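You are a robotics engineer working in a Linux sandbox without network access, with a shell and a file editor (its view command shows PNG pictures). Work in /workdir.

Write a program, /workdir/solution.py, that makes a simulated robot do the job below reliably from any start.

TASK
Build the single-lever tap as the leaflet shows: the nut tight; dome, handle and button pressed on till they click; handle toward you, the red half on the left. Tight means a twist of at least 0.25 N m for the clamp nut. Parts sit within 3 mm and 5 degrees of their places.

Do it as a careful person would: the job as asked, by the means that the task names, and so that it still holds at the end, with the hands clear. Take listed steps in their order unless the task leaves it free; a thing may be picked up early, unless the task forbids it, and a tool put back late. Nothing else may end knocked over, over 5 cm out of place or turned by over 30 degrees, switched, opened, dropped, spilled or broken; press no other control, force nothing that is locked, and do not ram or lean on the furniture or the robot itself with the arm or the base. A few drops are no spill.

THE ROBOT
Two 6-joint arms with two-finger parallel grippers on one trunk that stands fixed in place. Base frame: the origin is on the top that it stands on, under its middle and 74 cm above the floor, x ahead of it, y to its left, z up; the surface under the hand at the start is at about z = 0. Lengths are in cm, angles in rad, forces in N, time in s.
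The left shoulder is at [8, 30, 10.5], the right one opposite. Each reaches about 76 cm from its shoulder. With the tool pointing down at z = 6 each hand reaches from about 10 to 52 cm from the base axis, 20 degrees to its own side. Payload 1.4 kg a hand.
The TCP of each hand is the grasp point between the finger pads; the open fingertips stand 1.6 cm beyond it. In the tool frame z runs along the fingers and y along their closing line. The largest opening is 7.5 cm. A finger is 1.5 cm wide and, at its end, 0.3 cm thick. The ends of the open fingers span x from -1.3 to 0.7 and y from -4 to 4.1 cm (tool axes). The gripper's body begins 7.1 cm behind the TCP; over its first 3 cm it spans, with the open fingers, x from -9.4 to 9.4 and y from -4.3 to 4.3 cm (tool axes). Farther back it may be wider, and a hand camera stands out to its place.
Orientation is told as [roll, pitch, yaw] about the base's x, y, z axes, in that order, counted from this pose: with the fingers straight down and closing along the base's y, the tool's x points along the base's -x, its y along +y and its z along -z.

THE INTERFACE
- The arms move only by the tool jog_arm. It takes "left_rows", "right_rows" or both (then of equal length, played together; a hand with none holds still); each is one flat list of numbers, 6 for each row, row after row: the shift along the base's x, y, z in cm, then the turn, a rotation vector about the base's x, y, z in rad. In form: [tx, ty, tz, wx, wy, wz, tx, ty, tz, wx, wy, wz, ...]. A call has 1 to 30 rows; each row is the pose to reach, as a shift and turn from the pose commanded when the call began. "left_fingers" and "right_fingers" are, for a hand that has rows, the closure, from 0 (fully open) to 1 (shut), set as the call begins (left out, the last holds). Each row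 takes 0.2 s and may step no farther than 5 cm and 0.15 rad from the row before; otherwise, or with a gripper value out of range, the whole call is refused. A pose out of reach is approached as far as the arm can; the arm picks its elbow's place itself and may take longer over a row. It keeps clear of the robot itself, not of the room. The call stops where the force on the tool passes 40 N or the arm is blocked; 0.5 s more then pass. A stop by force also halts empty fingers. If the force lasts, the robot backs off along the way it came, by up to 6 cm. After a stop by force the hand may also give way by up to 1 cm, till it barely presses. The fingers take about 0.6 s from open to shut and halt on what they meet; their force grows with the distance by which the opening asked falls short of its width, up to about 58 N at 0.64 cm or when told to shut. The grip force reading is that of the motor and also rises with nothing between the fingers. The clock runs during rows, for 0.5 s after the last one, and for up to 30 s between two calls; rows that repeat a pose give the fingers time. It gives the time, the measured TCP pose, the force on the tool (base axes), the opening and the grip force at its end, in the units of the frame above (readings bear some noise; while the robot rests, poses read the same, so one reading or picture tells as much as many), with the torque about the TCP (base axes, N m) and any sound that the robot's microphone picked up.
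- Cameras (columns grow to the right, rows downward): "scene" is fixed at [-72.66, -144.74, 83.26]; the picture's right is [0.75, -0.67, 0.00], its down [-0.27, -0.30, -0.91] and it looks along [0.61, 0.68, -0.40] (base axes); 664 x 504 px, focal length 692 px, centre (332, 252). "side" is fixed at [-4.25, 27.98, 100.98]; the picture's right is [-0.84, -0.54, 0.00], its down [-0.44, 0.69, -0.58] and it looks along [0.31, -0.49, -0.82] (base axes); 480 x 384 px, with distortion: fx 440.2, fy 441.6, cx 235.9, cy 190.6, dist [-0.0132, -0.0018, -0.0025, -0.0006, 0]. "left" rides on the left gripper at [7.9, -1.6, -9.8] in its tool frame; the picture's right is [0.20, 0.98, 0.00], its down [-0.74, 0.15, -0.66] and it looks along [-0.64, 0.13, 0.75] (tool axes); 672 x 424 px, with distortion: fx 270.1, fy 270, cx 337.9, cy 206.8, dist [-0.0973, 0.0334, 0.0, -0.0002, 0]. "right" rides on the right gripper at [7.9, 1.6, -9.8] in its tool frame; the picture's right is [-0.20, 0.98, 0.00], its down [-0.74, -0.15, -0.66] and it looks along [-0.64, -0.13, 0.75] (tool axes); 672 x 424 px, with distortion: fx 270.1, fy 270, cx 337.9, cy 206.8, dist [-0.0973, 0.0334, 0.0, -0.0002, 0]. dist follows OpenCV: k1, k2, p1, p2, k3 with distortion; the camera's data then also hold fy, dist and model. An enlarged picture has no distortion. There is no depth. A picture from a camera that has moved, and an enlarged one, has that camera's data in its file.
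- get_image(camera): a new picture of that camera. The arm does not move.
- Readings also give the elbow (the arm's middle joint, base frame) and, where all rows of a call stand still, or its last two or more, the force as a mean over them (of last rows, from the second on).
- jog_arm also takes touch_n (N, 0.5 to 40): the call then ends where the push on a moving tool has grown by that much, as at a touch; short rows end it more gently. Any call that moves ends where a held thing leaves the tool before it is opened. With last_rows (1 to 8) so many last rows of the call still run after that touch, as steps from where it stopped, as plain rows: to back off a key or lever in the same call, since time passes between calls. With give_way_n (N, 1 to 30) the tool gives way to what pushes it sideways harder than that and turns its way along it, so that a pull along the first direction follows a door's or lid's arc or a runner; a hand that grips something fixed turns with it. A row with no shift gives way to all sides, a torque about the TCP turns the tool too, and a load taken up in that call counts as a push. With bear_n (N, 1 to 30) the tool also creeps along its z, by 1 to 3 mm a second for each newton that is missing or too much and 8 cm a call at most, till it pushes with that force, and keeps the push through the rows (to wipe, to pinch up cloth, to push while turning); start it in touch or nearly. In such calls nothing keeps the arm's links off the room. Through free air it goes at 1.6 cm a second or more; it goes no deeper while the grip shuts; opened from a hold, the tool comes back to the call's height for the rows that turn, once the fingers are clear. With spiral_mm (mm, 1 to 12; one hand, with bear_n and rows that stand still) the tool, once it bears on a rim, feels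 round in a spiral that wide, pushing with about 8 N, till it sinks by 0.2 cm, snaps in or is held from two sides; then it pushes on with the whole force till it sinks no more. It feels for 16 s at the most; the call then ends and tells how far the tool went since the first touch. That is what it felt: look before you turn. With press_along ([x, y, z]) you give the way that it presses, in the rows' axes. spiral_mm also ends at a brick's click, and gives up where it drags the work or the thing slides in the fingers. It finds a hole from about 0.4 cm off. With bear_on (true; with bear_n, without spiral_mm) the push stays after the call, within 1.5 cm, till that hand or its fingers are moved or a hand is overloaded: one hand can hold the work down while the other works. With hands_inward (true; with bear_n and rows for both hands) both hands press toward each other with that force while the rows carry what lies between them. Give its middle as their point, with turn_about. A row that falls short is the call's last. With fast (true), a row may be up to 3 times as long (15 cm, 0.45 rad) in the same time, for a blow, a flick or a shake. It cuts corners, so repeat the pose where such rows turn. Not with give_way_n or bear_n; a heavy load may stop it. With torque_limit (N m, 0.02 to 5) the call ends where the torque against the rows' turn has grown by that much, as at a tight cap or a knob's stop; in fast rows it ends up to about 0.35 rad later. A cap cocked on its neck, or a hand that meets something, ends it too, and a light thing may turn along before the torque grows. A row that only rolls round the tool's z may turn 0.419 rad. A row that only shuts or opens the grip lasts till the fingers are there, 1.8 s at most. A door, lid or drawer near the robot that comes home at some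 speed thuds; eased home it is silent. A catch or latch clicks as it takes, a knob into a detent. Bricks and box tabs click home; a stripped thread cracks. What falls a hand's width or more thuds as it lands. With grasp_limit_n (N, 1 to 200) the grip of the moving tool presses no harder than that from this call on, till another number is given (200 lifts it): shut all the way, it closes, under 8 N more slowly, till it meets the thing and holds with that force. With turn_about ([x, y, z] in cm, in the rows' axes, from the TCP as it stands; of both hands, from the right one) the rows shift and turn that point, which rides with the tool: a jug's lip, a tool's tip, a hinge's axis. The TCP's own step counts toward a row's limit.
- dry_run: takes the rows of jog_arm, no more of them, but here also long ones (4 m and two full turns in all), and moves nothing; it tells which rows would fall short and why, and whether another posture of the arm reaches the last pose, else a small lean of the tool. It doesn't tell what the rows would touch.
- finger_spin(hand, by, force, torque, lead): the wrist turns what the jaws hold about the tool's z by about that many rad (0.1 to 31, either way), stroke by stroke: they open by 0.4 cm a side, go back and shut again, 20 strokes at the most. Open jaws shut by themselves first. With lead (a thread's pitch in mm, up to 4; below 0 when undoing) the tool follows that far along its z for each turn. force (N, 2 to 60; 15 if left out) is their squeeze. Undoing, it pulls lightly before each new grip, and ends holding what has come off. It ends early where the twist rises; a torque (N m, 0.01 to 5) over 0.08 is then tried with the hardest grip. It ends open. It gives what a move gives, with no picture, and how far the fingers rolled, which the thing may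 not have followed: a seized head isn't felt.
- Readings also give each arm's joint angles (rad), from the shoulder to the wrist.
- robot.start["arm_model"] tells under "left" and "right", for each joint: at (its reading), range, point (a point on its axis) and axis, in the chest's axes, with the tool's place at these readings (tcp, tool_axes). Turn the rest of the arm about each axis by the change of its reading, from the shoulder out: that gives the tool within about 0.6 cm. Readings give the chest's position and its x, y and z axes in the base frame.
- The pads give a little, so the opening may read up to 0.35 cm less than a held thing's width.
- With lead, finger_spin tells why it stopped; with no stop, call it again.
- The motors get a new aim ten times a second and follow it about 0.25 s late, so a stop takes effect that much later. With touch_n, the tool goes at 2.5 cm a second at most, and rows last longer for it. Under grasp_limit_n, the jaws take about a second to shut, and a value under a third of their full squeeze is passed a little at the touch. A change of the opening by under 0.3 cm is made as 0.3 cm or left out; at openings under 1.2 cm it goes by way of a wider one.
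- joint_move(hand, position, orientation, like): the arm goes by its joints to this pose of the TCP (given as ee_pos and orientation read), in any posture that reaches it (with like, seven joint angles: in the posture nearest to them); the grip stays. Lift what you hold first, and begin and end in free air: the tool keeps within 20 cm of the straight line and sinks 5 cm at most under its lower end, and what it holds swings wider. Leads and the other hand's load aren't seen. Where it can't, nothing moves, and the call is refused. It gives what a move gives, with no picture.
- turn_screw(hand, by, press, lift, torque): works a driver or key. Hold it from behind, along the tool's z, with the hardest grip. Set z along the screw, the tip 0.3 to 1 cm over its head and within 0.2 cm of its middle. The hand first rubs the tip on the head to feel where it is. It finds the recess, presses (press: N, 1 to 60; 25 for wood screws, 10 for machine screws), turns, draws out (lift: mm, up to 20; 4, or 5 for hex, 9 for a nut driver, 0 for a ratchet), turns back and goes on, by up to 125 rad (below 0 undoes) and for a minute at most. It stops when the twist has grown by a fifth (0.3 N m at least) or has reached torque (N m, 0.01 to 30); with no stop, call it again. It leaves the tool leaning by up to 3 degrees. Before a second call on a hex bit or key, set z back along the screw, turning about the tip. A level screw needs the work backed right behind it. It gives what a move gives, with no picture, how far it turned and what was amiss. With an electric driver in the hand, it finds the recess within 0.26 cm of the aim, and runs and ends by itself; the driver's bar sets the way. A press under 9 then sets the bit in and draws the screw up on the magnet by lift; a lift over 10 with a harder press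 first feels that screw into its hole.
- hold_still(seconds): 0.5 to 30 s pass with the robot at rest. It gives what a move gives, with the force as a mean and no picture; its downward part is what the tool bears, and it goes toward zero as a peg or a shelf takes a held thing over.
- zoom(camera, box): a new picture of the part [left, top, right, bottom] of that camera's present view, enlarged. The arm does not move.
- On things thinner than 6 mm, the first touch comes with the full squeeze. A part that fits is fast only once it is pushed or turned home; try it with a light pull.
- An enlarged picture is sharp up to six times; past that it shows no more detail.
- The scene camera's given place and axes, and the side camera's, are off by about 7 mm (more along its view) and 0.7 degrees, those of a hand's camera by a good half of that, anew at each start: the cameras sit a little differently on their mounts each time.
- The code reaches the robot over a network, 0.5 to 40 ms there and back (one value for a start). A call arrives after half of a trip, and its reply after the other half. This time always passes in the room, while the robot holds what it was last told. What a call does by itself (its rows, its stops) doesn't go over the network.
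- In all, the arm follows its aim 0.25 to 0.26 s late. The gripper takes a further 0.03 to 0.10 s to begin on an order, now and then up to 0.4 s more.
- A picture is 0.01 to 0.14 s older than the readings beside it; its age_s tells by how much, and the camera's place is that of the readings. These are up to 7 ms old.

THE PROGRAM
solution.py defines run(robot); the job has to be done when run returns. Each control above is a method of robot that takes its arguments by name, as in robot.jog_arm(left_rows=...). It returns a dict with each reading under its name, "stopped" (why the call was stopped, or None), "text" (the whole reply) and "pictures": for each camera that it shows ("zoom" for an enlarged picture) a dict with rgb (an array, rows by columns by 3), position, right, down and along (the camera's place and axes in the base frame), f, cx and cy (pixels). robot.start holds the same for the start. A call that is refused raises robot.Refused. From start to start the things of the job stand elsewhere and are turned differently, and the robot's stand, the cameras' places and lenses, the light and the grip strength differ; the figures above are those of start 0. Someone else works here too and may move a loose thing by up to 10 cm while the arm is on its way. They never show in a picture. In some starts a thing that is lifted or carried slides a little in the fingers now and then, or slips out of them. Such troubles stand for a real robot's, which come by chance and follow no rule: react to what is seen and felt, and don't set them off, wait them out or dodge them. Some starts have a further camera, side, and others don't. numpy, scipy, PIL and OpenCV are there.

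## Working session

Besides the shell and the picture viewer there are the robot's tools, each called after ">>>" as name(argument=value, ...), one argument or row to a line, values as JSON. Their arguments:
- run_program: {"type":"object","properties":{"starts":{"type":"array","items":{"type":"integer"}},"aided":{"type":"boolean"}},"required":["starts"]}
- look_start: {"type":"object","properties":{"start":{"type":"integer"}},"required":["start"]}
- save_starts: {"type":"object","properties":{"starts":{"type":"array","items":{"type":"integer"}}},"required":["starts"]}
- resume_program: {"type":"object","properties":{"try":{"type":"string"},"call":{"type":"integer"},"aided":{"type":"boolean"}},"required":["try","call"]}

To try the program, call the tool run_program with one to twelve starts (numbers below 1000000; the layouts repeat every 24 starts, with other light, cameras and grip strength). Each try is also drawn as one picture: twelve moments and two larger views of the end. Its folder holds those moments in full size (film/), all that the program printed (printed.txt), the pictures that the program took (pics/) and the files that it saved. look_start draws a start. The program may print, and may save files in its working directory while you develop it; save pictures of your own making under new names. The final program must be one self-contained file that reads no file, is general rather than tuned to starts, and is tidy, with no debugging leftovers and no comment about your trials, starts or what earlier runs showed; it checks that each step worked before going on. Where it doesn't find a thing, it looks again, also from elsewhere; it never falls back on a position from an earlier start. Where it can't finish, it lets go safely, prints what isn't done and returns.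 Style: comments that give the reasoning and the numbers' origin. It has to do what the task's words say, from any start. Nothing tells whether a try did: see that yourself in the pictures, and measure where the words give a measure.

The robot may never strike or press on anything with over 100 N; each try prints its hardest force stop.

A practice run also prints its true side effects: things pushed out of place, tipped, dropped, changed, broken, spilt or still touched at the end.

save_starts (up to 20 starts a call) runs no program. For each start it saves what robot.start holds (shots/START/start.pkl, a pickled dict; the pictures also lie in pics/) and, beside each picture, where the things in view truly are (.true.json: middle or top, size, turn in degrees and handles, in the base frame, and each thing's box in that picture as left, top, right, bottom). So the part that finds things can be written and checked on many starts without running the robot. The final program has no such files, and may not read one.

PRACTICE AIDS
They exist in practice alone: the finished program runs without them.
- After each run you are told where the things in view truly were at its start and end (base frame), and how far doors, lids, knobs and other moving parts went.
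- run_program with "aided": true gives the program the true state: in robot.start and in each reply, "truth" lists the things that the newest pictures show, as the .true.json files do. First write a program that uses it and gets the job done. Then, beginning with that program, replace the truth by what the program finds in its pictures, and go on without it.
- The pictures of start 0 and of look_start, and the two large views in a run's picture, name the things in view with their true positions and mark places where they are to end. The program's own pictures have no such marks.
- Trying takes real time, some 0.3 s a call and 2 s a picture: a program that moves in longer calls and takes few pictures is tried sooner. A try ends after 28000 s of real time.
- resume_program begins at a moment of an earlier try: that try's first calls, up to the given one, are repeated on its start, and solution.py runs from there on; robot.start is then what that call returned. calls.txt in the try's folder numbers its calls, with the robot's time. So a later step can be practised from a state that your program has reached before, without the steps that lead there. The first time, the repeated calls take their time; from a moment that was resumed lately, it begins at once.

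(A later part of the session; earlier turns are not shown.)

```bash
cd /workdir; cat src/a_geom.py src/b_mesh.py src/c_parts.py
```

```text
import functools
import itertools
import math

import cv2
import numpy as np
from scipy.spatial import cKDTree
from scipy.spatial.transform import Rotation

UP = np.array([0.0, 0.0, 1.0])
# Tool axes with the fingers straight down, as the robot's description gives them.
TOOL_DOWN = np.diag([-1.0, 1.0, -1.0])


# ---------------------------------------------------------------- rigid poses
def rot(v):
    return Rotation.from_rotvec(v).as_matrix()


def rotvec(R):
    return Rotation.from_matrix(R).as_rotvec()


def pose(R=None, p=(0, 0, 0)):
    T = np.eye(4)
    if R is not None:
        T[:3, :3] = R
    T[:3, 3] = p
    return T


def flat_pose(x, y, z=0.0, yaw=0.0):
    return pose(rot([0, 0, yaw]), (x, y, z))


def inv(T):
    return pose(T[:3, :3].T, -T[:3, :3].T @ T[:3, 3])


def apply(T, P):
    return np.asarray(P, float) @ T[:3, :3].T + T[:3, 3]


def shifted(T, d):
    return pose(T[:3, :3], T[:3, 3] + d)


def unit(v):
    v = np.asarray(v, float)
    return v / (np.linalg.norm(v, axis=-1, keepdims=True) + 1e-12)


def norm(v):
    return float(np.linalg.norm(v))


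def wrap(a):
    return (a + math.pi) % (2 * math.pi) - math.pi


def yaw_of(T):
    return math.atan2(T[1, 0] - T[0, 1], T[0, 0] + T[1, 1])


def tool_pose(p, yaw=0.0, lean=0.0):
    """Fingers down, then leant by `lean` so that they point along the heading `yaw`."""
    return pose(rot([0, 0, yaw]) @ rot([0, -lean, 0]) @ TOOL_DOWN, p)


def blend(A, B, t):
    return nudged(A, t * gap(B, A))


def gap(A, B):
    """The shift and the turn that lead from pose B to pose A."""
    return np.r_[A[:3, 3] - B[:3, 3], rotvec(A[:3, :3] @ B[:3, :3].T)]


def nudged(T, d):
    return pose(rot(d[3:]) @ T[:3, :3], T[:3, 3] + d[:3])


def tilt_of(T):
    return math.acos(np.clip(T[2, 2], -1, 1))


# ----------------------------------------------------------------- kinematics
class Kinematics:
    """Closed-form kinematics of one arm, with lengths taken from robot.start["arm_model"].

    Joints: base turn, shoulder, elbow, wrist pitch, wrist swing, roll. The last two axes
    meet in a point that stays in the arm's upright plane, which gives the closed form.
    """
    JOINTS = [0, 1, 3, 4, 5, 6]

    def __init__(self, model, chest):
        at = np.array(model["at"])[self.JOINTS]
        pts = np.array(model["point"])[self.JOINTS] + chest
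        axes = unit(np.array(model["axis"])[self.JOINTS])
        self.limits = np.array(model["range"])[self.JOINTS]
        tool = pose(Rotation.from_matrix(np.array(model["tool_axes"]).T).as_matrix(), np.add(model["tcp"], chest))
        self.base = pts[0, :2]
        self.sign = float(np.sign(axes[0, 2]))
        self.shoulder = np.array([norm(pts[1, :2] - self.base), pts[1, 2]])
        self.upper, self.fore = norm(pts[2] - pts[1]), norm(pts[3] - pts[2])
        fore = pts[3] - pts[2]
        self.fore_bend = at[1] + at[2] - math.atan2(norm(fore[:2]), fore[2])
        wrist = pts[5] + axes[5] * ((pts[4] - pts[5]) @ axes[5])
        self.link = norm(wrist - pts[3])
        self.wrist_in_tool = apply(inv(tool), wrist)

    def chain(self, q):
        """For joint angles (..., 6): the tool's pose, and the places of shoulder, elbow, wrist
        pitch, wrist centre and the swing motor's far end."""
        q0, q1, q2, q3, q4, q5 = np.moveaxis(np.asarray(q, float), -1, 0)[..., None]
        heading, swing, roll = self.sign * q0, self.sign * (math.pi / 2 - q4), self.sign * q5
        out = np.concatenate([np.cos(heading), np.sin(heading), 0 * heading], -1)

        def ray(angle):
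            return np.sin(angle) * out + np.cos(angle) * UP
        shoulder = np.append(self.base, self.shoulder[1]) + self.shoulder[0] * out
        elbow = shoulder + self.upper * ray(q1)
        wrist = elbow + self.fore * ray(q1 + q2 - self.fore_bend)
        link, x0 = ray(q1 + q2 + q3), ray(q1 + q2 + q3 + math.pi / 2)
        centre = wrist + self.link * link
        z = np.cos(swing) * link + np.sin(swing) * np.cross(UP, out)
        x = np.cos(roll) * x0 + np.sin(roll) * np.cross(z, x0)
        T = np.zeros(z.shape[:-1] + (4, 4))
        T[..., :3, :3] = np.stack([x, np.cross(z, x), z], -1)
        T[..., :3, 3], T[..., 3, 3] = centre - T[..., :3, :3] @ self.wrist_in_tool, 1
        return T, np.stack([shoulder, elbow, wrist, centre, centre - 7 * x0], -2)

    def forward(self, q):
        return self.chain(q)[0]

    def jacobian(self, q):
        """Shift (cm) and turn of the tool for each radian of each joint."""
        T = self.forward(q + 1e-5 * np.eye(7, 6))
        return np.array([gap(A, T[6]) for A in T[:6]]).T / 1e-5

    def weight_torques(self, q):
        """What the arm's own weight (kg, rough figures for an arm of this size) asks of each joint."""
        T, points = self.chain(q + 1e-5 * np.eye(7, 6))
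        energy = 0.0981 * (points[:, :4, 2] @ [0.65, 1.15, 0.7, 0.65] + 0.7 * (T[:, 2] @ [-3, 0, -9, 1]))
        return (energy[6] - energy[:6]) / 1e-5

    def inverse(self, T):
        """Elbow-up joint angles for poses (..., 4, 4), and their least distance from a limit."""
        R, s = T[..., :3, :3], self.sign
        w = T[..., :3, 3] + R @ self.wrist_in_tool
        d = w[..., :2] - self.base
        heading = np.arctan2(d[..., 1], d[..., 0])
        out = np.stack([np.cos(heading), np.sin(heading), 0 * heading], -1)
        side = np.stack([-np.sin(heading), np.cos(heading), 0 * heading], -1)
        z = R[..., :, 2]
        swing = np.arcsin(np.clip((z * side).sum(-1), -1, 1))
        pitch = np.arctan2((z * out).sum(-1), z[..., 2]) % (2 * math.pi)
        r = np.hypot(d[..., 0], d[..., 1]) - self.link * np.sin(pitch) - self.shoulder[0]
        h = w[..., 2] - self.link * np.cos(pitch) - self.shoulder[1]
        c = (r * r + h * h - self.upper ** 2 - self.fore ** 2) / (2 * self.upper * self.fore)
        bend = np.arccos(np.clip(c, -1, 1))
        q1 = np.arctan2(r, h) - np.arctan2(self.fore * np.sin(bend), self.upper + self.fore * np.cos(bend))
        q2 = bend + self.fore_bend
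        x0 = np.cos(pitch)[..., None] * out - np.sin(pitch)[..., None] * UP
        roll = np.arctan2((R[..., :, 0] * np.cross(z, x0)).sum(-1), (R[..., :, 0] * x0).sum(-1))
        q = np.stack([s * heading, q1, q2, pitch - q1 - q2, math.pi / 2 - s * swing, s * roll], -1)
        margin = np.minimum(q - self.limits[:, 0], self.limits[:, 1] - q).min(-1)
        # A stretched elbow is a limit too: there the tool can't be moved outward.
        return q, np.minimum(margin, np.where(c < 1, bend - 0.3, 0.7 - c))
# --------------------------------------------------------------------- meshes
# A piece is (vertices, quads, material of each quad). A face of HIDDEN material lies inside
# another piece and gives no edge.
HIDDEN, CHROME, BRASS, WOOD, WHITE, BLUE, RED, YELLOW, BLACK, PAPER = range(10)


def loft(rings, materials):
    """Skin over closed outlines; they run upward along the outside, anticlockwise."""
    n = len(rings[0])
    materials = np.broadcast_to(materials, (len(rings) - 1,)) if np.ndim(materials) < 2 else materials
    quads, mats = [], []
    for k in range(len(rings) - 1):
        for i in range(n):
            j = (i + 1) % n
            quads.append((k * n + i, k * n + j, k * n + n + j, k * n + n + i))
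            mats.append(materials[k][i] if np.ndim(materials) == 2 else materials[k])
    return np.concatenate(rings), np.array(quads), np.array(mats)


def lathe(profile, materials, n=48):
    a = np.arange(n) * 2 * math.pi / n
    return loft([np.stack([max(r, 1e-3) * np.cos(a), max(r, 1e-3) * np.sin(a), 0 * a + z], 1)
                 for r, z in profile], materials)


def washer(inner, outer, height, bevel_in, bevel_out, material, n=48):
    return lathe([(inner, 0), (outer, 0), (outer, height - bevel_out), (outer - bevel_out, height),
                  (inner + bevel_in, height), (inner, height - bevel_in), (inner, 0)], material, n)


def block(lo, hi, material, bevel=0.0):
    def outline(z, inset):
        (x0, y0), (x1, y1) = np.add(lo[:2], inset), np.subtract(hi[:2], inset)
        b = max(min(bevel, (x1 - x0) / 2, (y1 - y0) / 2), 1e-4)
        if not bevel:
            return np.array([(x0, y0, z), (x1, y0, z), (x1, y1, z), (x0, y1, z)])
        return np.array([(x0 + b, y0, z), (x1 - b, y0, z), (x1, y0 + b, z), (x1, y1 - b, z),
                         (x1 - b, y1, z), (x0 + b, y1, z), (x0, y1 - b, z), (x0, y0 + b, z)])

    def middle(z):
        return outline(z, 0) * [1e-3, 1e-3, 1] + np.append(np.add(lo[:2], hi[:2]) / 2, 0)
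    rings = [outline(lo[2], 0), outline(hi[2], 0)]
    if bevel:
        rings = [outline(lo[2], bevel), outline(lo[2] + bevel, 0), outline(hi[2] - bevel, 0),
                 outline(hi[2], bevel)]
    return loft([middle(lo[2])] + rings + [middle(hi[2])], material)


def rounded_bar(x0, x1, half_width, half_height, material):
    """A flat bar along x with well rounded edges, also at its far end."""
    r, quarter = 0.75 * half_height, np.linspace(0, math.pi / 2, 4)

    def section(x, radius):
        return np.array([(x, sy * (half_width - r) + radius * math.cos(a), sz * (half_height - r) + radius * math.sin(a))
                         for k, (sy, sz) in enumerate(((1, 1), (-1, 1), (-1, -1), (1, -1)))
                         for a in quarter + k * math.pi / 2])
    rings = [section(x0, r)] + [section(x1 - r + r * math.sin(a), r * math.cos(a) + 1e-3) for a in quarter]
    return loft(rings + [rings[-1] * [1, 1e-3, 1e-3]], material)


def pipe(path, radius, material, n=24):
    """Round tube along a path of (x, z) points, closed at its far end."""
    path = np.array(path, float)
    along = unit(np.gradient(path, axis=0))
    steps = unit(np.diff(path, axis=0))
    along[1:-1] = unit(steps[1:] + steps[:-1])
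    a = np.arange(n) * 2 * math.pi / n
    rings = [np.array([x, 0, z]) + radius * (np.outer(np.cos(a), [tz, 0, -tx]) + np.outer(np.sin(a), [0, 1, 0]))
             for (x, z), (tx, tz) in zip(path, along)]
    rings.append(rings[-1].mean(0) + 1e-3 * (rings[-1] - rings[-1].mean(0)))
    return loft(rings, material)


def moved(piece, T):
    return apply(T, piece[0]), piece[1], piece[2]


class Shape:
    """A mesh that knows which of its edges show in a picture: outlines, creases, colour borders."""

    def __init__(self, *pieces):
        starts = np.cumsum([0] + [len(p[0]) for p in pieces])
        self.vertices = V = np.concatenate([p[0] for p in pieces])
        self.quads = Q = np.concatenate([p[1] + s for p, s in zip(pieces, starts)])
        self.material = np.concatenate([p[2] for p in pieces])
        self.main_faces = len(pieces[0][2])
        cross = np.cross(V[Q[:, 2]] - V[Q[:, 0]], V[Q[:, 3]] - V[Q[:, 1]])
        self.normals, self.centres = unit(cross), V[Q].mean(1)
        self.areas = np.linalg.norm(cross, axis=1) / 2
        # Vertices that coincide within one piece are one vertex, so closed profiles close.
        piece_of = np.repeat(np.arange(len(pieces)), np.diff(starts))
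        _, same = np.unique(np.c_[piece_of, np.round(V * 1e5)], axis=0, return_inverse=True)
        same, open_edges, edges = same.ravel(), {}, []
        for f, quad in enumerate(Q.tolist()):
            for a, b in zip(quad, quad[1:] + quad[:1]):
                other = open_edges.pop((same[b], same[a]), None)
                if other is None:
                    open_edges[same[a], same[b]] = f
                else:
                    edges.append((a, b, f, other))
        E = np.array(edges)
        E = E[(self.material[E[:, 2:]] != HIDDEN).all(1)]
        self.edges, self.edge_faces = E[:, :2], E[:, 2:]
        bend = (self.normals[E[:, 2]] * self.normals[E[:, 3]]).sum(1)
        self.painted = self.material[E[:, 2]] != self.material[E[:, 3]]
        self.creased = bend < math.cos(math.radians(35))
        self.middle = (V.min(0) + V.max(0)) / 2
        self.radius = float(np.linalg.norm(V - self.middle, axis=1).max())

    def facing(self, eye):
        return ((eye - self.centres) * self.normals).sum(1) > 0

    def surface_points(self, spacing):
        """Points strewn over the faces, about `spacing` apart, with their faces."""
        total = np.cumsum(self.areas * (self.material != HIDDEN))
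        count = max(int(total[-1] / spacing ** 2), 8)
        face = np.searchsorted(total, (np.arange(count) + 0.5) * total[-1] / count)
        # Steps by the plastic number fill a square evenly without any randomness.
        s, t = ((0.5 + np.outer([0.7548777, 0.5698403], np.arange(count))) % 1)[..., None]
        a, b, c, d = self.vertices[self.quads[face]].transpose(1, 0, 2)
        return (a * (1 - s) + b * s) * (1 - t) + (d * (1 - s) + c * s) * t, face
# ---------------------------------------------------------------- the things
# All sizes are measured from enlarged pictures of the parts. Each part has its origin in the
# middle of its underside, z up, and x toward the front of the finished tap.
BOARD_TOP, BODY_TOP, BODY_FLOOR = 1.8, 10.3, 8.0
SPOUT_PATH = [(2.3, 2.35), (3.0, 2.35), (4.0, 2.36), (15.05, 7.85), (15.46, 7.96), (15.89, 7.94),
              (16.28, 7.77), (16.59, 7.47), (16.78, 7.1), (17.18, 5.71)]
LEVER = pose(rot([0, -0.222, 0]), (0, 0, 1.14))


def shoulder(r, z, width, height, n):
    return [(r - width + width * math.cos(a), z - height + height * math.sin(a))
            for a in np.linspace(0, math.pi / 2, n)]


def pieces_of(kind, n):
    """The pieces of one thing, with n sides to a circle."""
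    if kind == "base ring":
        return [washer(2.15, 2.9, 1.1, 0.085, 0.055, CHROME, n)]
    if kind == "glide ring":
        return [washer(2.15, 2.765, 0.41, 0.08, 0.05, WHITE, n)]
    if kind == "spout":
        return [washer(2.17, 2.75, 4.76, 0.1, 0.05, CHROME, n), pipe(SPOUT_PATH, 1.05, CHROME, n // 2)]
    if kind == "cartridge":
        return [lathe([(0, 0), (1.74, 0), (1.74, 3.4), (1.2, 3.4), (1.2, 4.6), (0, 4.6)],
                      [BLUE, BLUE, BLUE, WHITE, WHITE], n),
                block((-0.45, -0.45, 4.4), (0.45, 0.45, 6.0), WHITE, 0.05),
                block((1.6, -0.25, 0.2), (2.01, 0.25, 3.27), YELLOW)]
    if kind == "nut":
        return [lathe([(2.1, 0), (2.37, 0), (2.37, 2.545), (2.315, 2.6), (1.278, 2.6), (1.278, 2.2),
                       (2.1, 2.2), (2.1, 0)], BRASS, n)]
    if kind == "dome":
        return [lathe([(2.45, 0), (2.75, 0)] + shoulder(2.75, 3.63, 0.78, 0.78, 5)
                      + [(1.35, 3.63), (1.35, 3.2), (2.45, 2.9), (2.45, 0)], CHROME, n)]
    if kind == "handle":
        return [lathe([(0, 0.1), (2.25, 0.1)] + shoulder(2.25, 1.98, 0.29, 0.29, 4)
                      + [(0.4, 1.98), (0.4, 2.45), (0.29, 2.56), (0, 2.56)], CHROME, n),
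                moved(rounded_bar(1.5, 8.62, 0.8, 0.3, CHROME), LEVER)]
    if kind == "button":
        # Seen from the front (+x), the left is -y.
        halves = np.where(np.arange(n) < n // 2, BLUE, RED)
        return [lathe([(0, 0), (1, 0), (1, 0.9), (0.9, 1), (0, 1)], np.tile(halves, (4, 1)), n)]
    if kind == "tap":
        profile = [(0, 1.3), (2.1, 1.3), (2.1, BOARD_TOP), (2.1, 3.9), (2.1, 4.1), (2.1, 7.31), (2.1, 7.51),
                   (2.1, BODY_TOP - 0.075), (2.025, BODY_TOP), (1.88, BODY_TOP), (1.79, BODY_TOP - 0.09),
                   (1.79, BODY_FLOOR), (0, BODY_FLOOR)]
        return [lathe(profile, [HIDDEN, WOOD, BRASS, BLACK, BRASS, BLACK] + [BRASS] * 5 + [HIDDEN], n),
                block((-5.5, -7, 0), (5.5, 7, BOARD_TOP), WOOD, 0.1)]
    if kind == "peg board":
        return [block((-4, -4.5, 0), (18, 4.5, 1.2), WOOD), lathe([(0, 1), (1.9, 1), (1.9, 5.8), (0, 5.8)], WOOD, n)]
    if kind == "ribbed board":
        return [block((-8.5, -3.5, 0), (8.5, 3.5, 0.8), WOOD)] + [
            block((x - 0.4, -3.3, 0.5), (x + 0.4, 3.3, 1.6), WOOD) for x in (-5.7, -3.3, 3.3, 5.7)]
    if kind == "leaflet":
        return [moved(block((-0.3, -21, 0), (0, 21, 29.7), PAPER), pose(rot([0, -0.47, 0]), (0, 0, 0.1)))]
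    raise KeyError(kind)


_shapes = {}


def shape_of(kind, n=48):
    if (kind, n) not in _shapes:
        _shapes[kind, n] = Shape(*pieces_of(kind, n))
    return _shapes[kind, n]


# ------------------------------------------------------------ the robot's bulk
# A finger's sections from the tip back, in tool axes: z, x from and to, inner and outer face.
# They are fitted to the fingers' outlines in the hand cameras.
FINGER = [(1.6, -0.36, 0.58, 0.02, 0.27), (1.35, -0.62, 0.65, 0.0, 0.3), (0.0, -1.82, 0.65, 0.01, 0.54),
          (-1.2, -2.89, 0.67, 0.08, 0.75), (-2.6, -4.16, 0.7, 0.17, 1.31), (-4.0, -5.42, 0.71, 0.25, 1.89),
          (-5.4, -7.5, 0.6, 0.32, 2.56), (-6.8, -9.4, 0.6, 0.32, 2.6)]
TIP = FINGER[0][0]


def finger(opening, side, grow=0.0, count=len(FINGER)):
    rings = []
    for k, (z, x0, x1, inner, outer) in enumerate(FINGER[:count]):
        y0, y1 = sorted((side * (opening / 2 + inner - grow), side * (opening / 2 + outer + grow)))
        z += grow * (k == 0)
        rings.insert(0, np.array([(x0 - grow, y0, z), (x1 + grow, y0, z), (x1 + grow, y1, z), (x0 - grow, y1, z)]))
    ends = [r.mean(0) + 1e-3 * (r - r.mean(0)) for r in (rings[0], rings[-1])]
    return loft([ends[0]] + rings + [ends[1]], [HIDDEN] + [BLACK] * count)


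def rod(a, b, radius, n=8):
    z = unit(np.subtract(b, a))
    x = unit(np.cross(z, [0.3, 0.5, 0.8]))
    length = norm(np.subtract(b, a))
    return moved(lathe([(0, 0), (radius, 0), (radius, length), (0, length)], BLACK, n),
                 pose(np.stack([x, np.cross(z, x), z], 1), a))


def hand_pieces(opening, grow=0.0):
    return [finger(opening, 1, grow), finger(opening, -1, grow),
            block((-9.4 - grow, -6.2 - grow, -8.0), (1.6 + grow, 6.2 + grow, -6.5), BLACK),
            rod((-4.4, 0, -9), (-4.4, 0, -20), 3.0 + grow)]


# The camera mast between the arms: foot, then the pole that leans back.
MAST = [((0, 0, 0), (0, 0, 9), 4.8), ((0, 0, 9), (-16, 0, 55), 2.2), ((-16, 0, 55), (-14, 0, 80), 2.2)]
```

```bash
cd /workdir; cat src/d_vision.py src/e_space.py
```

```text
# --------------------------------------------------------------------- vision
class View:
    """A picture without distortion, and the pose of its camera."""

    def __init__(self, picture, T=None):
        rgb, self.f = picture["rgb"], float(picture["f"])
        self.centre = np.array([picture["cx"], picture["cy"]], float) - 0.5
        if picture.get("dist") is not None:
            K = np.array([[self.f, 0, self.centre[0]], [0, picture.get("fy", self.f), self.centre[1]], [0, 0, 1]])
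            square = K.copy()
            square[1, 1] = self.f
            rgb = cv2.undistort(rgb, K, np.array(picture["dist"], float), None, square)
        self.rgb = rgb
        self.size = np.array(rgb.shape[1::-1])
        self.smooth = cv2.GaussianBlur(rgb.astype(np.float32), (0, 0), 0.7)
        axes = np.array([picture["right"], picture["down"], picture["along"]], float).T
        self.T = pose(Rotation.from_matrix(axes).as_matrix(), picture["position"]) if T is None else T
        # An edge within this many pixels counts as found: 1.3, or 0.25 mm at the hand's distance.
        self.tolerance = max(1.3, self.f * 0.025 / 13)
        self.blockers = []  # (shape, pose in the camera's axes) of what stands in the way
        self._responses = None

    @property
    def eye(self):
        return self.T[:3, 3]

    def pixels(self, C):
        return self.centre + self.f * C[..., :2] / np.maximum(C[..., 2:], 0.3)

    def project(self, P):
        return self.pixels(apply(inv(self.T), P))

    def rays(self, uv):
        x = (np.asarray(uv, float) - self.centre) / self.f
        return unit(np.concatenate([x, np.ones_like(x[..., :1])], -1)) @ self.T[:3, :3].T

    def on_level(self, uv, z):
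        d = self.rays(uv)
        return self.eye + d * ((z - self.eye[2]) / np.minimum(d[..., 2:], -1e-3))

    def inside(self, uv, margin=2):
        return ((uv >= margin) & (uv <= self.size - 1 - margin)).all(-1)

    def sample(self, uv):
        uv = np.asarray(uv, np.float32)
        flat = cv2.remap(self.smooth, uv.reshape(len(uv), -1, 2), None, cv2.INTER_LINEAR,
                         borderMode=cv2.BORDER_REPLICATE)
        return flat.reshape(uv.shape[:-1] + (3,))

    def hidden(self, C, bodies):
        """Which points lie behind a face of one of the (shape, pose) bodies, all in the camera's axes."""
        out = np.zeros(len(C), bool)
        if not len(C):
            return out
        x = (C[:, :2] / C[:, 2:]).astype(np.float32)
        for shape, A in bodies:
            front = shape.facing(inv(A)[:3, 3])
            corners = apply(A, shape.vertices)[shape.quads[front]]
            normals = shape.normals[front] @ A[:3, :3].T
            q = (corners[..., :2] / np.maximum(corners[..., 2:], 0.05)).astype(np.float32)
            lo, hi = q.min(1), q.max(1)
            near = (lo < x.max(0)).all(1) & (hi > x.min(0)).all(1) & (corners[..., 2].min(1) > 0.05)
            q, lo, hi, corners, normals = q[near], lo[near], hi[near], corners[near], normals[near]
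            i, f = np.nonzero((x[:, None, 0] >= lo[:, 0]) & (x[:, None, 0] <= hi[:, 0])
                              & (x[:, None, 1] >= lo[:, 1]) & (x[:, None, 1] <= hi[:, 1]))
            side, to = (np.roll(q, -1, 1) - q)[f], x[i, None] - q[f]
            within = (side[..., 0] * to[..., 1] - side[..., 1] * to[..., 0] <= 1e-9).all(1)
            i, f = i[within], f[within]
            share = (normals[f] * corners[f].mean(1)).sum(1) / np.minimum((normals[f] * C[i]).sum(1), -1e-9)
            out[i[(1 - share) * C[i, 2] > 0.08]] = True
        return out

    def edge_points(self, shape, T, spacing, others=(), clip=True):
        """Points on the shape's edges that should show, about `spacing` pixels apart."""
        A = inv(self.T) @ T
        front = shape.facing(inv(A)[:3, 3])[shape.edge_faces]
        contour = front[:, 0] != front[:, 1]
        edge = np.nonzero(contour | (front[:, 0] & (shape.creased | shape.painted)))[0]
        ends = apply(A, shape.vertices[shape.edges[edge]])
        ahead = ends[..., 2].min(1) > 1.0
        edge, ends = edge[ahead], ends[ahead]
        uv = self.pixels(ends)
        length = np.minimum(np.linalg.norm(uv[:, 1] - uv[:, 0], axis=1), 3000)
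        total = np.concatenate([[0], np.cumsum(length)])
        at = np.arange(spacing / 2, total[-1], spacing)
        k = np.searchsorted(total, at) - 1
        t = ((at - total[k]) / length[k])[:, None]
        C = ends[k, 0] * (1 - t) + ends[k, 1] * t
        keep = ~self.hidden(C, [(shape, A)] + [(other, inv(self.T) @ B) for other, B in others])
        whole = max(keep.sum(), 1)
        if clip:
            keep &= self.inside(self.pixels(C), 3)
            keep[keep] = ~self.hidden(C[keep], self.blockers)
        k, C = k[keep], C[keep]
        e = edge[k]
        d = unit(uv[k, 1] - uv[k, 0])
        # Normals point away from the face that shows, which is outward at an outline.
        normal = np.stack([-d[:, 1], d[:, 0]], 1) * np.where(front[e, 0], 1, -1)[:, None]
        return dict(P=apply(inv(A), C), uv=self.pixels(C), normal=normal,
                    strong=contour[e] | shape.painted[e], share=len(C) / whole)

    def edge_strength(self, uv, normal, reach):
        """Colour step across each edge point, at offsets of -reach to reach pixels."""
        offsets = np.arange(-2 * reach - 2, 2 * reach + 3) / 2
        along = np.stack([-normal[:, 1], normal[:, 0]], 1)
        line = uv[:, None] + offsets[None, :, None] * normal[:, None]
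        colour = sum(self.sample(line + k * along[:, None]) for k in (-1.5, 0, 1.5)) / 3
        step = np.linalg.norm(colour[:, 3:] - colour[:, :-3], axis=2) / 1.5
        return (offsets[3:] + offsets[:-3]) / 2, step


def nearest_edges(view, uv, normal, reach):
    """For each point the offset of the likeliest edge within reach, and how clear it is (0..1)."""
    offsets, step = view.edge_strength(uv, normal, reach)
    peak = (step[:, 1:-1] >= step[:, :-2]) & (step[:, 1:-1] > step[:, 2:])
    # Steps under about 2 grey levels a pixel are grain; over about 12 they are all alike.
    clear = np.clip((step[:, 1:-1] - 1.5) / (step[:, 1:-1] + 6.0), 0, 1) * peak
    k = (clear * np.exp(-0.5 * (offsets[1:-1] / (0.7 * reach)) ** 2)).argmax(1)
    i = np.arange(len(uv))
    a, b, c = step[i, k], step[i, k + 1], step[i, k + 2]
    return offsets[k + 1] + 0.25 * (a - c) / np.minimum(a - 2 * b + c, -1e-6) * peak[i, k], clear[i, k]


def pixel_jacobian(view, W, normal, pivot):
    """How far world points move along their normals in the picture, for a shift and a turn."""
    C = apply(inv(view.T), W)
    g = np.c_[normal, -(normal * C[:, :2]).sum(1) / C[:, 2]] * (view.f / C[:, 2:]) @ view.T[:3, :3].T
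    return np.c_[g, np.cross(W - pivot, g)]


class Fit:
    """A fitted pose, the share of its edges that the picture bears out, and its covariance.

    The surprise is the squared distance from the prior pose, in standard deviations; the share
    tells how much of the shape is in the picture and not hidden.
    """

    def __init__(self, T, score=0.0, count=0, covariance=None):
        self.T, self.score, self.count, self.covariance = T, score, count, covariance
        self.prior, self.surprise, self.share = T, 0.0, 0.0


def spread(shift, tilt, turn=None, axis=UP):
    """Covariance of a pose: shift in cm, tilt of `axis` and turn about it in rad."""
    C, along = np.zeros((6, 6)), np.outer(axis, axis)
    C[:3, :3] = np.diag(np.broadcast_to(shift, 3) ** 2.0)
    C[3:, 3:] = (np.eye(3) - along) * tilt ** 2 + along * (turn or tilt) ** 2
    return C


def refine(views, shape, T, covariance, reaches=(8, 5, 3, 2), others=(), prior=None):
    """Pulls a shape's edges onto those of the pictures, as far as `covariance` about `prior` allows."""
    prior = T if prior is None else prior
    stiffness = np.linalg.inv(covariance)
    fit = Fit(T)
    for reach in reaches:
        matches = []
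        for view in views:
            size = view.f * shape.radius / max(norm(apply(T, shape.middle) - view.eye), shape.radius)
            e = view.edge_points(shape, T, float(np.clip(size / 30, 2, 5)), others)
            if len(e["P"]) >= 8:
                offset, clear = nearest_edges(view, e["uv"], e["normal"], reach)
                matches.append((view, e, e["uv"] + offset[:, None] * e["normal"], clear))
        if not matches:
            return Fit(T)
        for _ in range(4):
            H, g = stiffness.copy(), -stiffness @ gap(T, prior)
            good = total = 0
            for view, e, found, clear in matches:
                W = apply(T, e["P"])
                miss = ((found - view.project(W)) * e["normal"]).sum(1)
                weight = np.where(e["strong"], 1.0, 0.4)
                good += (weight * np.minimum(clear / 0.4, 1) * (np.abs(miss) < view.tolerance)).sum()
                total += weight.sum()
                # Neighbouring points err together, so each counts as good to 2 pixels only.
                w = weight * clear / (1 + (miss / (0.3 * reach)) ** 2) / 2.0 ** 2
                J = pixel_jacobian(view, W, e["normal"], T[:3, 3])
                H += J.T @ (J * w[:, None])
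                g += J.T @ (w * miss)
            T = nudged(T, np.linalg.solve(H, g))
        fit = Fit(T, good / total, sum(len(m[3]) for m in matches), np.linalg.inv(H))
    fit.prior, fit.surprise = prior, float(gap(T, prior) @ stiffness @ gap(T, prior))
    fit.share = matches[0][1]["share"]
    return fit


def edge_responses(view):
    """For 8 directions, how clearly an edge runs across that direction near each pixel."""
    if view._responses is None:
        gx, gy = (cv2.Sobel(view.smooth, cv2.CV_32F, *d, scale=1 / 8) for d in ((1, 0), (0, 1)))
        xx, xy, yy = (cv2.GaussianBlur((a * b).sum(2), (0, 0), 0.8) for a, b in ((gx, gx), (gx, gy), (gy, gy)))
        size = np.sqrt(xx + yy)
        ridge = size / (cv2.dilate(size, np.ones((3, 3))) + 1e-3)
        clear = np.clip((size - 1.5) / (size + 6.0), 0, 1) * ridge ** 2
        view._responses = []
        for a in np.arange(8) * math.pi / 8:
            agree = ((xx - yy) * math.cos(2 * a) + 2 * xy * math.sin(2 * a)) / (xx + yy + 1e-3)
            response = cv2.dilate(clear * np.maximum(agree, 0) ** 2, np.ones((3, 3)))
            view._responses.append(cv2.GaussianBlur(response, (0, 0), 0.8))
    return view._responses


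def slide(view, shape, T, reach, others=(), points=120):
    """Slides the shape's outline over the picture, `reach` pixels each way; gives the score map."""
    size = view.f * shape.radius / max(norm(apply(T, shape.middle) - view.eye), shape.radius)
    e = view.edge_points(shape, T, max(size * 14 / points, 1.5), others, clip=False)
    responses, n = edge_responses(view), 2 * reach + 1
    score = np.zeros((n, n), np.float32)
    bins = np.round(np.arctan2(e["normal"][:, 1], e["normal"][:, 0]) / (math.pi / 8)).astype(int) % 8
    weights = np.where(e["strong"], 1.0, 0.4)
    for (u, v), k, w in zip((np.round(e["uv"]).astype(int) - reach).tolist(), bins.tolist(), weights.tolist()):
        patch = responses[k][max(v, 0):max(v + n, 0), max(u, 0):max(u + n, 0)]
        top, left = max(-v, 0), max(-u, 0)
        score[top:top + patch.shape[0], left:left + patch.shape[1]] += w * patch
    return score / max(weights.sum(), 1)


def best_slide(view, shape, T, reach, others=(), level=False):
    """The pose, slid across the line of sight (or over its level), that matches best."""
    score = slide(view, shape, T, reach, others)
    v, u = np.unravel_index(score.argmax(), score.shape)
    middle = apply(T, shape.middle)
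    uv = view.project(middle) + (u - reach, v - reach)
    to = view.on_level(uv, middle[2]) if level else view.eye + view.rays(uv) * norm(middle - view.eye)
    return Fit(shifted(T, to - middle), float(score[v, u]))


def search(view, shape, poses, covariance, others=(), keep=2):
    """The best fit near any of the guessed poses; each is tried as it is and slid to its best match."""
    distance = norm(apply(poses[0], shape.middle) - view.eye)
    doubt = math.sqrt(covariance[:3, :3].diagonal().max()) * view.f / distance
    slid = [(best_slide(view, shape, T, int(np.clip(2.5 * doubt, 6, 110)), others), T) for T in poses]
    slid.sort(key=lambda pair: -pair[0].score)
    starts = [(fit.T, prior) for fit, prior in slid[:keep]] + [(slid[0][1],) * 2] * (doubt < 40)
    fits = [refine([view], shape, T, covariance, (10, 7, 5, 3, 2), others, prior) for T, prior in starts]
    # Of two fits that are nearly as good, the one nearer to the guess wins.
    return max(fits, key=lambda fit: fit.score - 0.003 * fit.surprise)
# ----------------------------------------------------------------- free space
# A solid is (pose, half sizes, whether it is round about its z, radius of a skin round it).
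def cuboid(lo, hi, T=np.eye(4)):
    return T @ pose(p=np.add(lo, hi) / 2), np.subtract(hi, lo) / 2, False, 0.0


def drum(r, z0, z1):
    return pose(p=(0, 0, (z0 + z1) / 2)), np.array([r, 1e3, (z1 - z0) / 2]), True, 0.0


def capsule(a, b, r):
    z = unit(np.subtract(b, a))
    x = unit(np.cross(z, [0.3, 0.5, 0.8]))
    T = pose(np.stack([x, np.cross(z, x), z], 1), np.add(a, b) / 2)
    return T, np.array([0, 0, norm(np.subtract(b, a)) / 2]), False, r


TUBE = [(x, 0, z) for x, z in (SPOUT_PATH[k] for k in (1, 2, 3, 6, 9))]
LEANING = pose(rot([0, -0.47, 0]))
SOLIDS = {
    "base ring": [drum(2.9, 0, 1.1)],
    "glide ring": [drum(2.76, 0, 0.4)],
    "spout": [drum(2.75, 0, 4.76)] + [capsule(a, b, 1.05) for a, b in zip(TUBE, TUBE[1:])],
    "cartridge": [drum(1.75, 0, 3.4), drum(1.2, 0, 4.6), drum(0.64, 0, 6.0),
                  cuboid((1.6, -0.25, 0.2), (2.01, 0.25, 3.27))],
    "nut": [drum(2.37, 0, 2.6)],
    "dome": [drum(2.75, 0, 3.63)],
    "handle": [drum(2.25, 0, 1.98), drum(0.4, 0, 2.56), cuboid((1.5, -0.8, -0.3), (8.62, 0.8, 0.3), LEVER)],
    "button": [drum(1, 0, 1)],
    "tap": [cuboid((-5.5, -7, 0), (5.5, 7, BOARD_TOP)), cuboid((-1.3, -9.4, 0), (1.3, 9.4, 0.6)),
            drum(2.1, 0, BODY_TOP)],
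    "peg board": [cuboid((-4, -4.5, 0), (18, 4.5, 1.2)), drum(1.9, 0, 5.8)],
    "ribbed board": [cuboid((-8.5, -3.5, 0), (8.5, 3.5, 0.8))]
    + [cuboid((x - 0.4, -3.3, 0), (x + 0.4, 3.3, 1.6)) for x in (-5.7, -3.3, 3.3, 5.7)],
    # The sheet with 1 cm to spare, and the stand behind it.
    "leaflet": [cuboid((-3, -22, 0), (1, 22, 30.7), LEANING), cuboid((-20, -22, 0), (-6, 22, 13))],
}


def solids_at(kind, T):
    return [(T @ A, *rest) for A, *rest in SOLIDS[kind]]


class Space:
    """Distances from balls (x, y, z, radius) to a set of solids."""

    def __init__(self, solids):
        poses, half, self.round, skin = (np.array(column) for column in zip(*solids))
        self.axes, self.places = poses[:, :3, :3].astype(np.float32), poses[:, :3, 3].astype(np.float32)
        self.half, self.skin = half.astype(np.float32), skin.astype(np.float32)

    def distance(self, P):
        flat, best = P.reshape(-1, 3).astype(np.float32), np.inf
        for axes, place, half, is_round, skin in zip(self.axes, self.places, self.half, self.round, self.skin):
            x, y, z = np.abs(axes.T @ (flat - place).T)
            x, y, z = (np.sqrt(x * x + y * y) if is_round else x) - half[0], y - half[1], z - half[2]
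            outside = np.sqrt(np.maximum(x, 0) ** 2 + np.maximum(y, 0) ** 2 + np.maximum(z, 0) ** 2)
            best = np.minimum(best, outside + np.minimum(np.maximum(np.maximum(x, y), z), 0) - skin)
        return best.reshape(P.shape[:-1])

    def clearance(self, balls):
        return (self.distance(balls[..., :3]) - balls[..., 3]).min(-1)


def finger_balls(opening):
    """Balls that fill the fingers; they grow toward the palm, where the hand's place is less sure."""
    table, balls = np.array(FINGER[::-1]), []
    for z in (1.45, 0.9, 0.2, -0.7, -1.8, -3.2, -4.8):
        x0, x1, inner, outer = (np.interp(z, table[:, 0], table[:, k]) for k in (1, 2, 3, 4))
        r, spare = (outer - inner) / 2, 0.08 * (1.45 - z)
        for x in np.linspace(x0 + r, x1 - r, int((x1 - x0) / (0.45 + 1.5 * r)) + 2):
            balls += [(x, side * (opening / 2 + inner + r + spare), z, r + spare) for side in (1, -1)]
    return np.array(balls)


# Palm, gripper motor, camera bracket and camera, from the robot's description and its pictures.
PALM_BALLS = np.array([(x, y, -8.7, 1.9) for x in (-7.8, -5.2, -2.7, -0.2) for y in (-4.2, -1.4, 1.4, 4.2)]
                      + [(-4.4, 0, -12.5, 3.6), (4.3, 0, -11.8, 1.6), (8.6, -1.3, -10.6, 2.3), (8.6, 1.3, -10.6, 2.3)])


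def hand_balls(opening):
    return np.concatenate([finger_balls(opening), PALM_BALLS])


def part_balls(kind, T):
    points = apply(T, shape_of(kind, 12).vertices)
    if kind in ("spout", "handle"):
        points = np.concatenate([points[::3], apply(T, shape_of(kind, 12).surface_points(1.6)[0])])
    _, first = np.unique(np.round(points / 1.2), axis=0, return_index=True)
    return np.c_[points[first], np.full(len(first), 0.1)]


def carried(T, balls):
    """Balls given in tool axes, for tool poses (..., 4, 4)."""
    P = balls[:, :3] @ np.swapaxes(T[..., :3, :3], -1, -2) + T[..., None, :3, 3]
    return np.concatenate([P, np.broadcast_to(balls[:, 3:], P.shape[:-1] + (1,))], -1)


def link_balls(points):
    """Balls along an arm's links, from the points of Kinematics.chain."""
    rows = [(0, 1, 0.35, 4.5), (0, 1, 0.7, 4.5), (1, 2, 0, 5.2), (1, 2, 0.25, 4.8), (1, 2, 0.5, 4.3),
            (1, 2, 0.75, 4.3), (2, 3, 0, 4.8), (3, 4, 0, 4.2), (3, 4, 0.7, 3.8)]
    a, b, t, r = (np.array(column) for column in zip(*rows))
    P = points[..., a, :] * (1 - t[:, None]) + points[..., b, :] * t[:, None]
    return np.concatenate([P, np.broadcast_to(r[:, None], P.shape[:-1] + (1,))], -1)


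def arm_rods(kin, q):
    """Rods (from, to, radius) round an arm's links, its wrist motors and its hand camera."""
    T, (shoulder, elbow, wrist, centre, motor) = kin.chain(q)
    return [(np.append(kin.base, 0), shoulder, 4.5), (shoulder, elbow, 4.0), (elbow, wrist, 4.5),
            (wrist, centre, 3.5), (centre, motor, 3.3), (apply(T, (-2, 0, -13)), apply(T, (8.8, 0, -10.6)), 1.0),
            (apply(T, (8.8, -1.7, -10.8)), apply(T, (8.8, 1.7, -10.8)), 1.8)]


def own_clearance(kin, points, balls):
    """How far balls (..., n, 4) stay from the arm's own foot and upper arm."""
    foot = np.broadcast_to(np.append(kin.base, 0), points[..., 0, :].shape)
    best = np.inf
    for a, b, r in ((foot, points[..., 0, :], 5.0), (points[..., 0, :], points[..., 1, :], 3.5)):
        d, to = (b - a)[..., None, :], balls[..., :3] - a[..., None, :]
        t = np.clip((to * d).sum(-1, keepdims=True) / (d * d).sum(-1, keepdims=True), 0, 1)
        best = np.minimum(best, (np.linalg.norm(to - t * d, axis=-1) - r - balls[..., 3]).min(-1))
    return best
```

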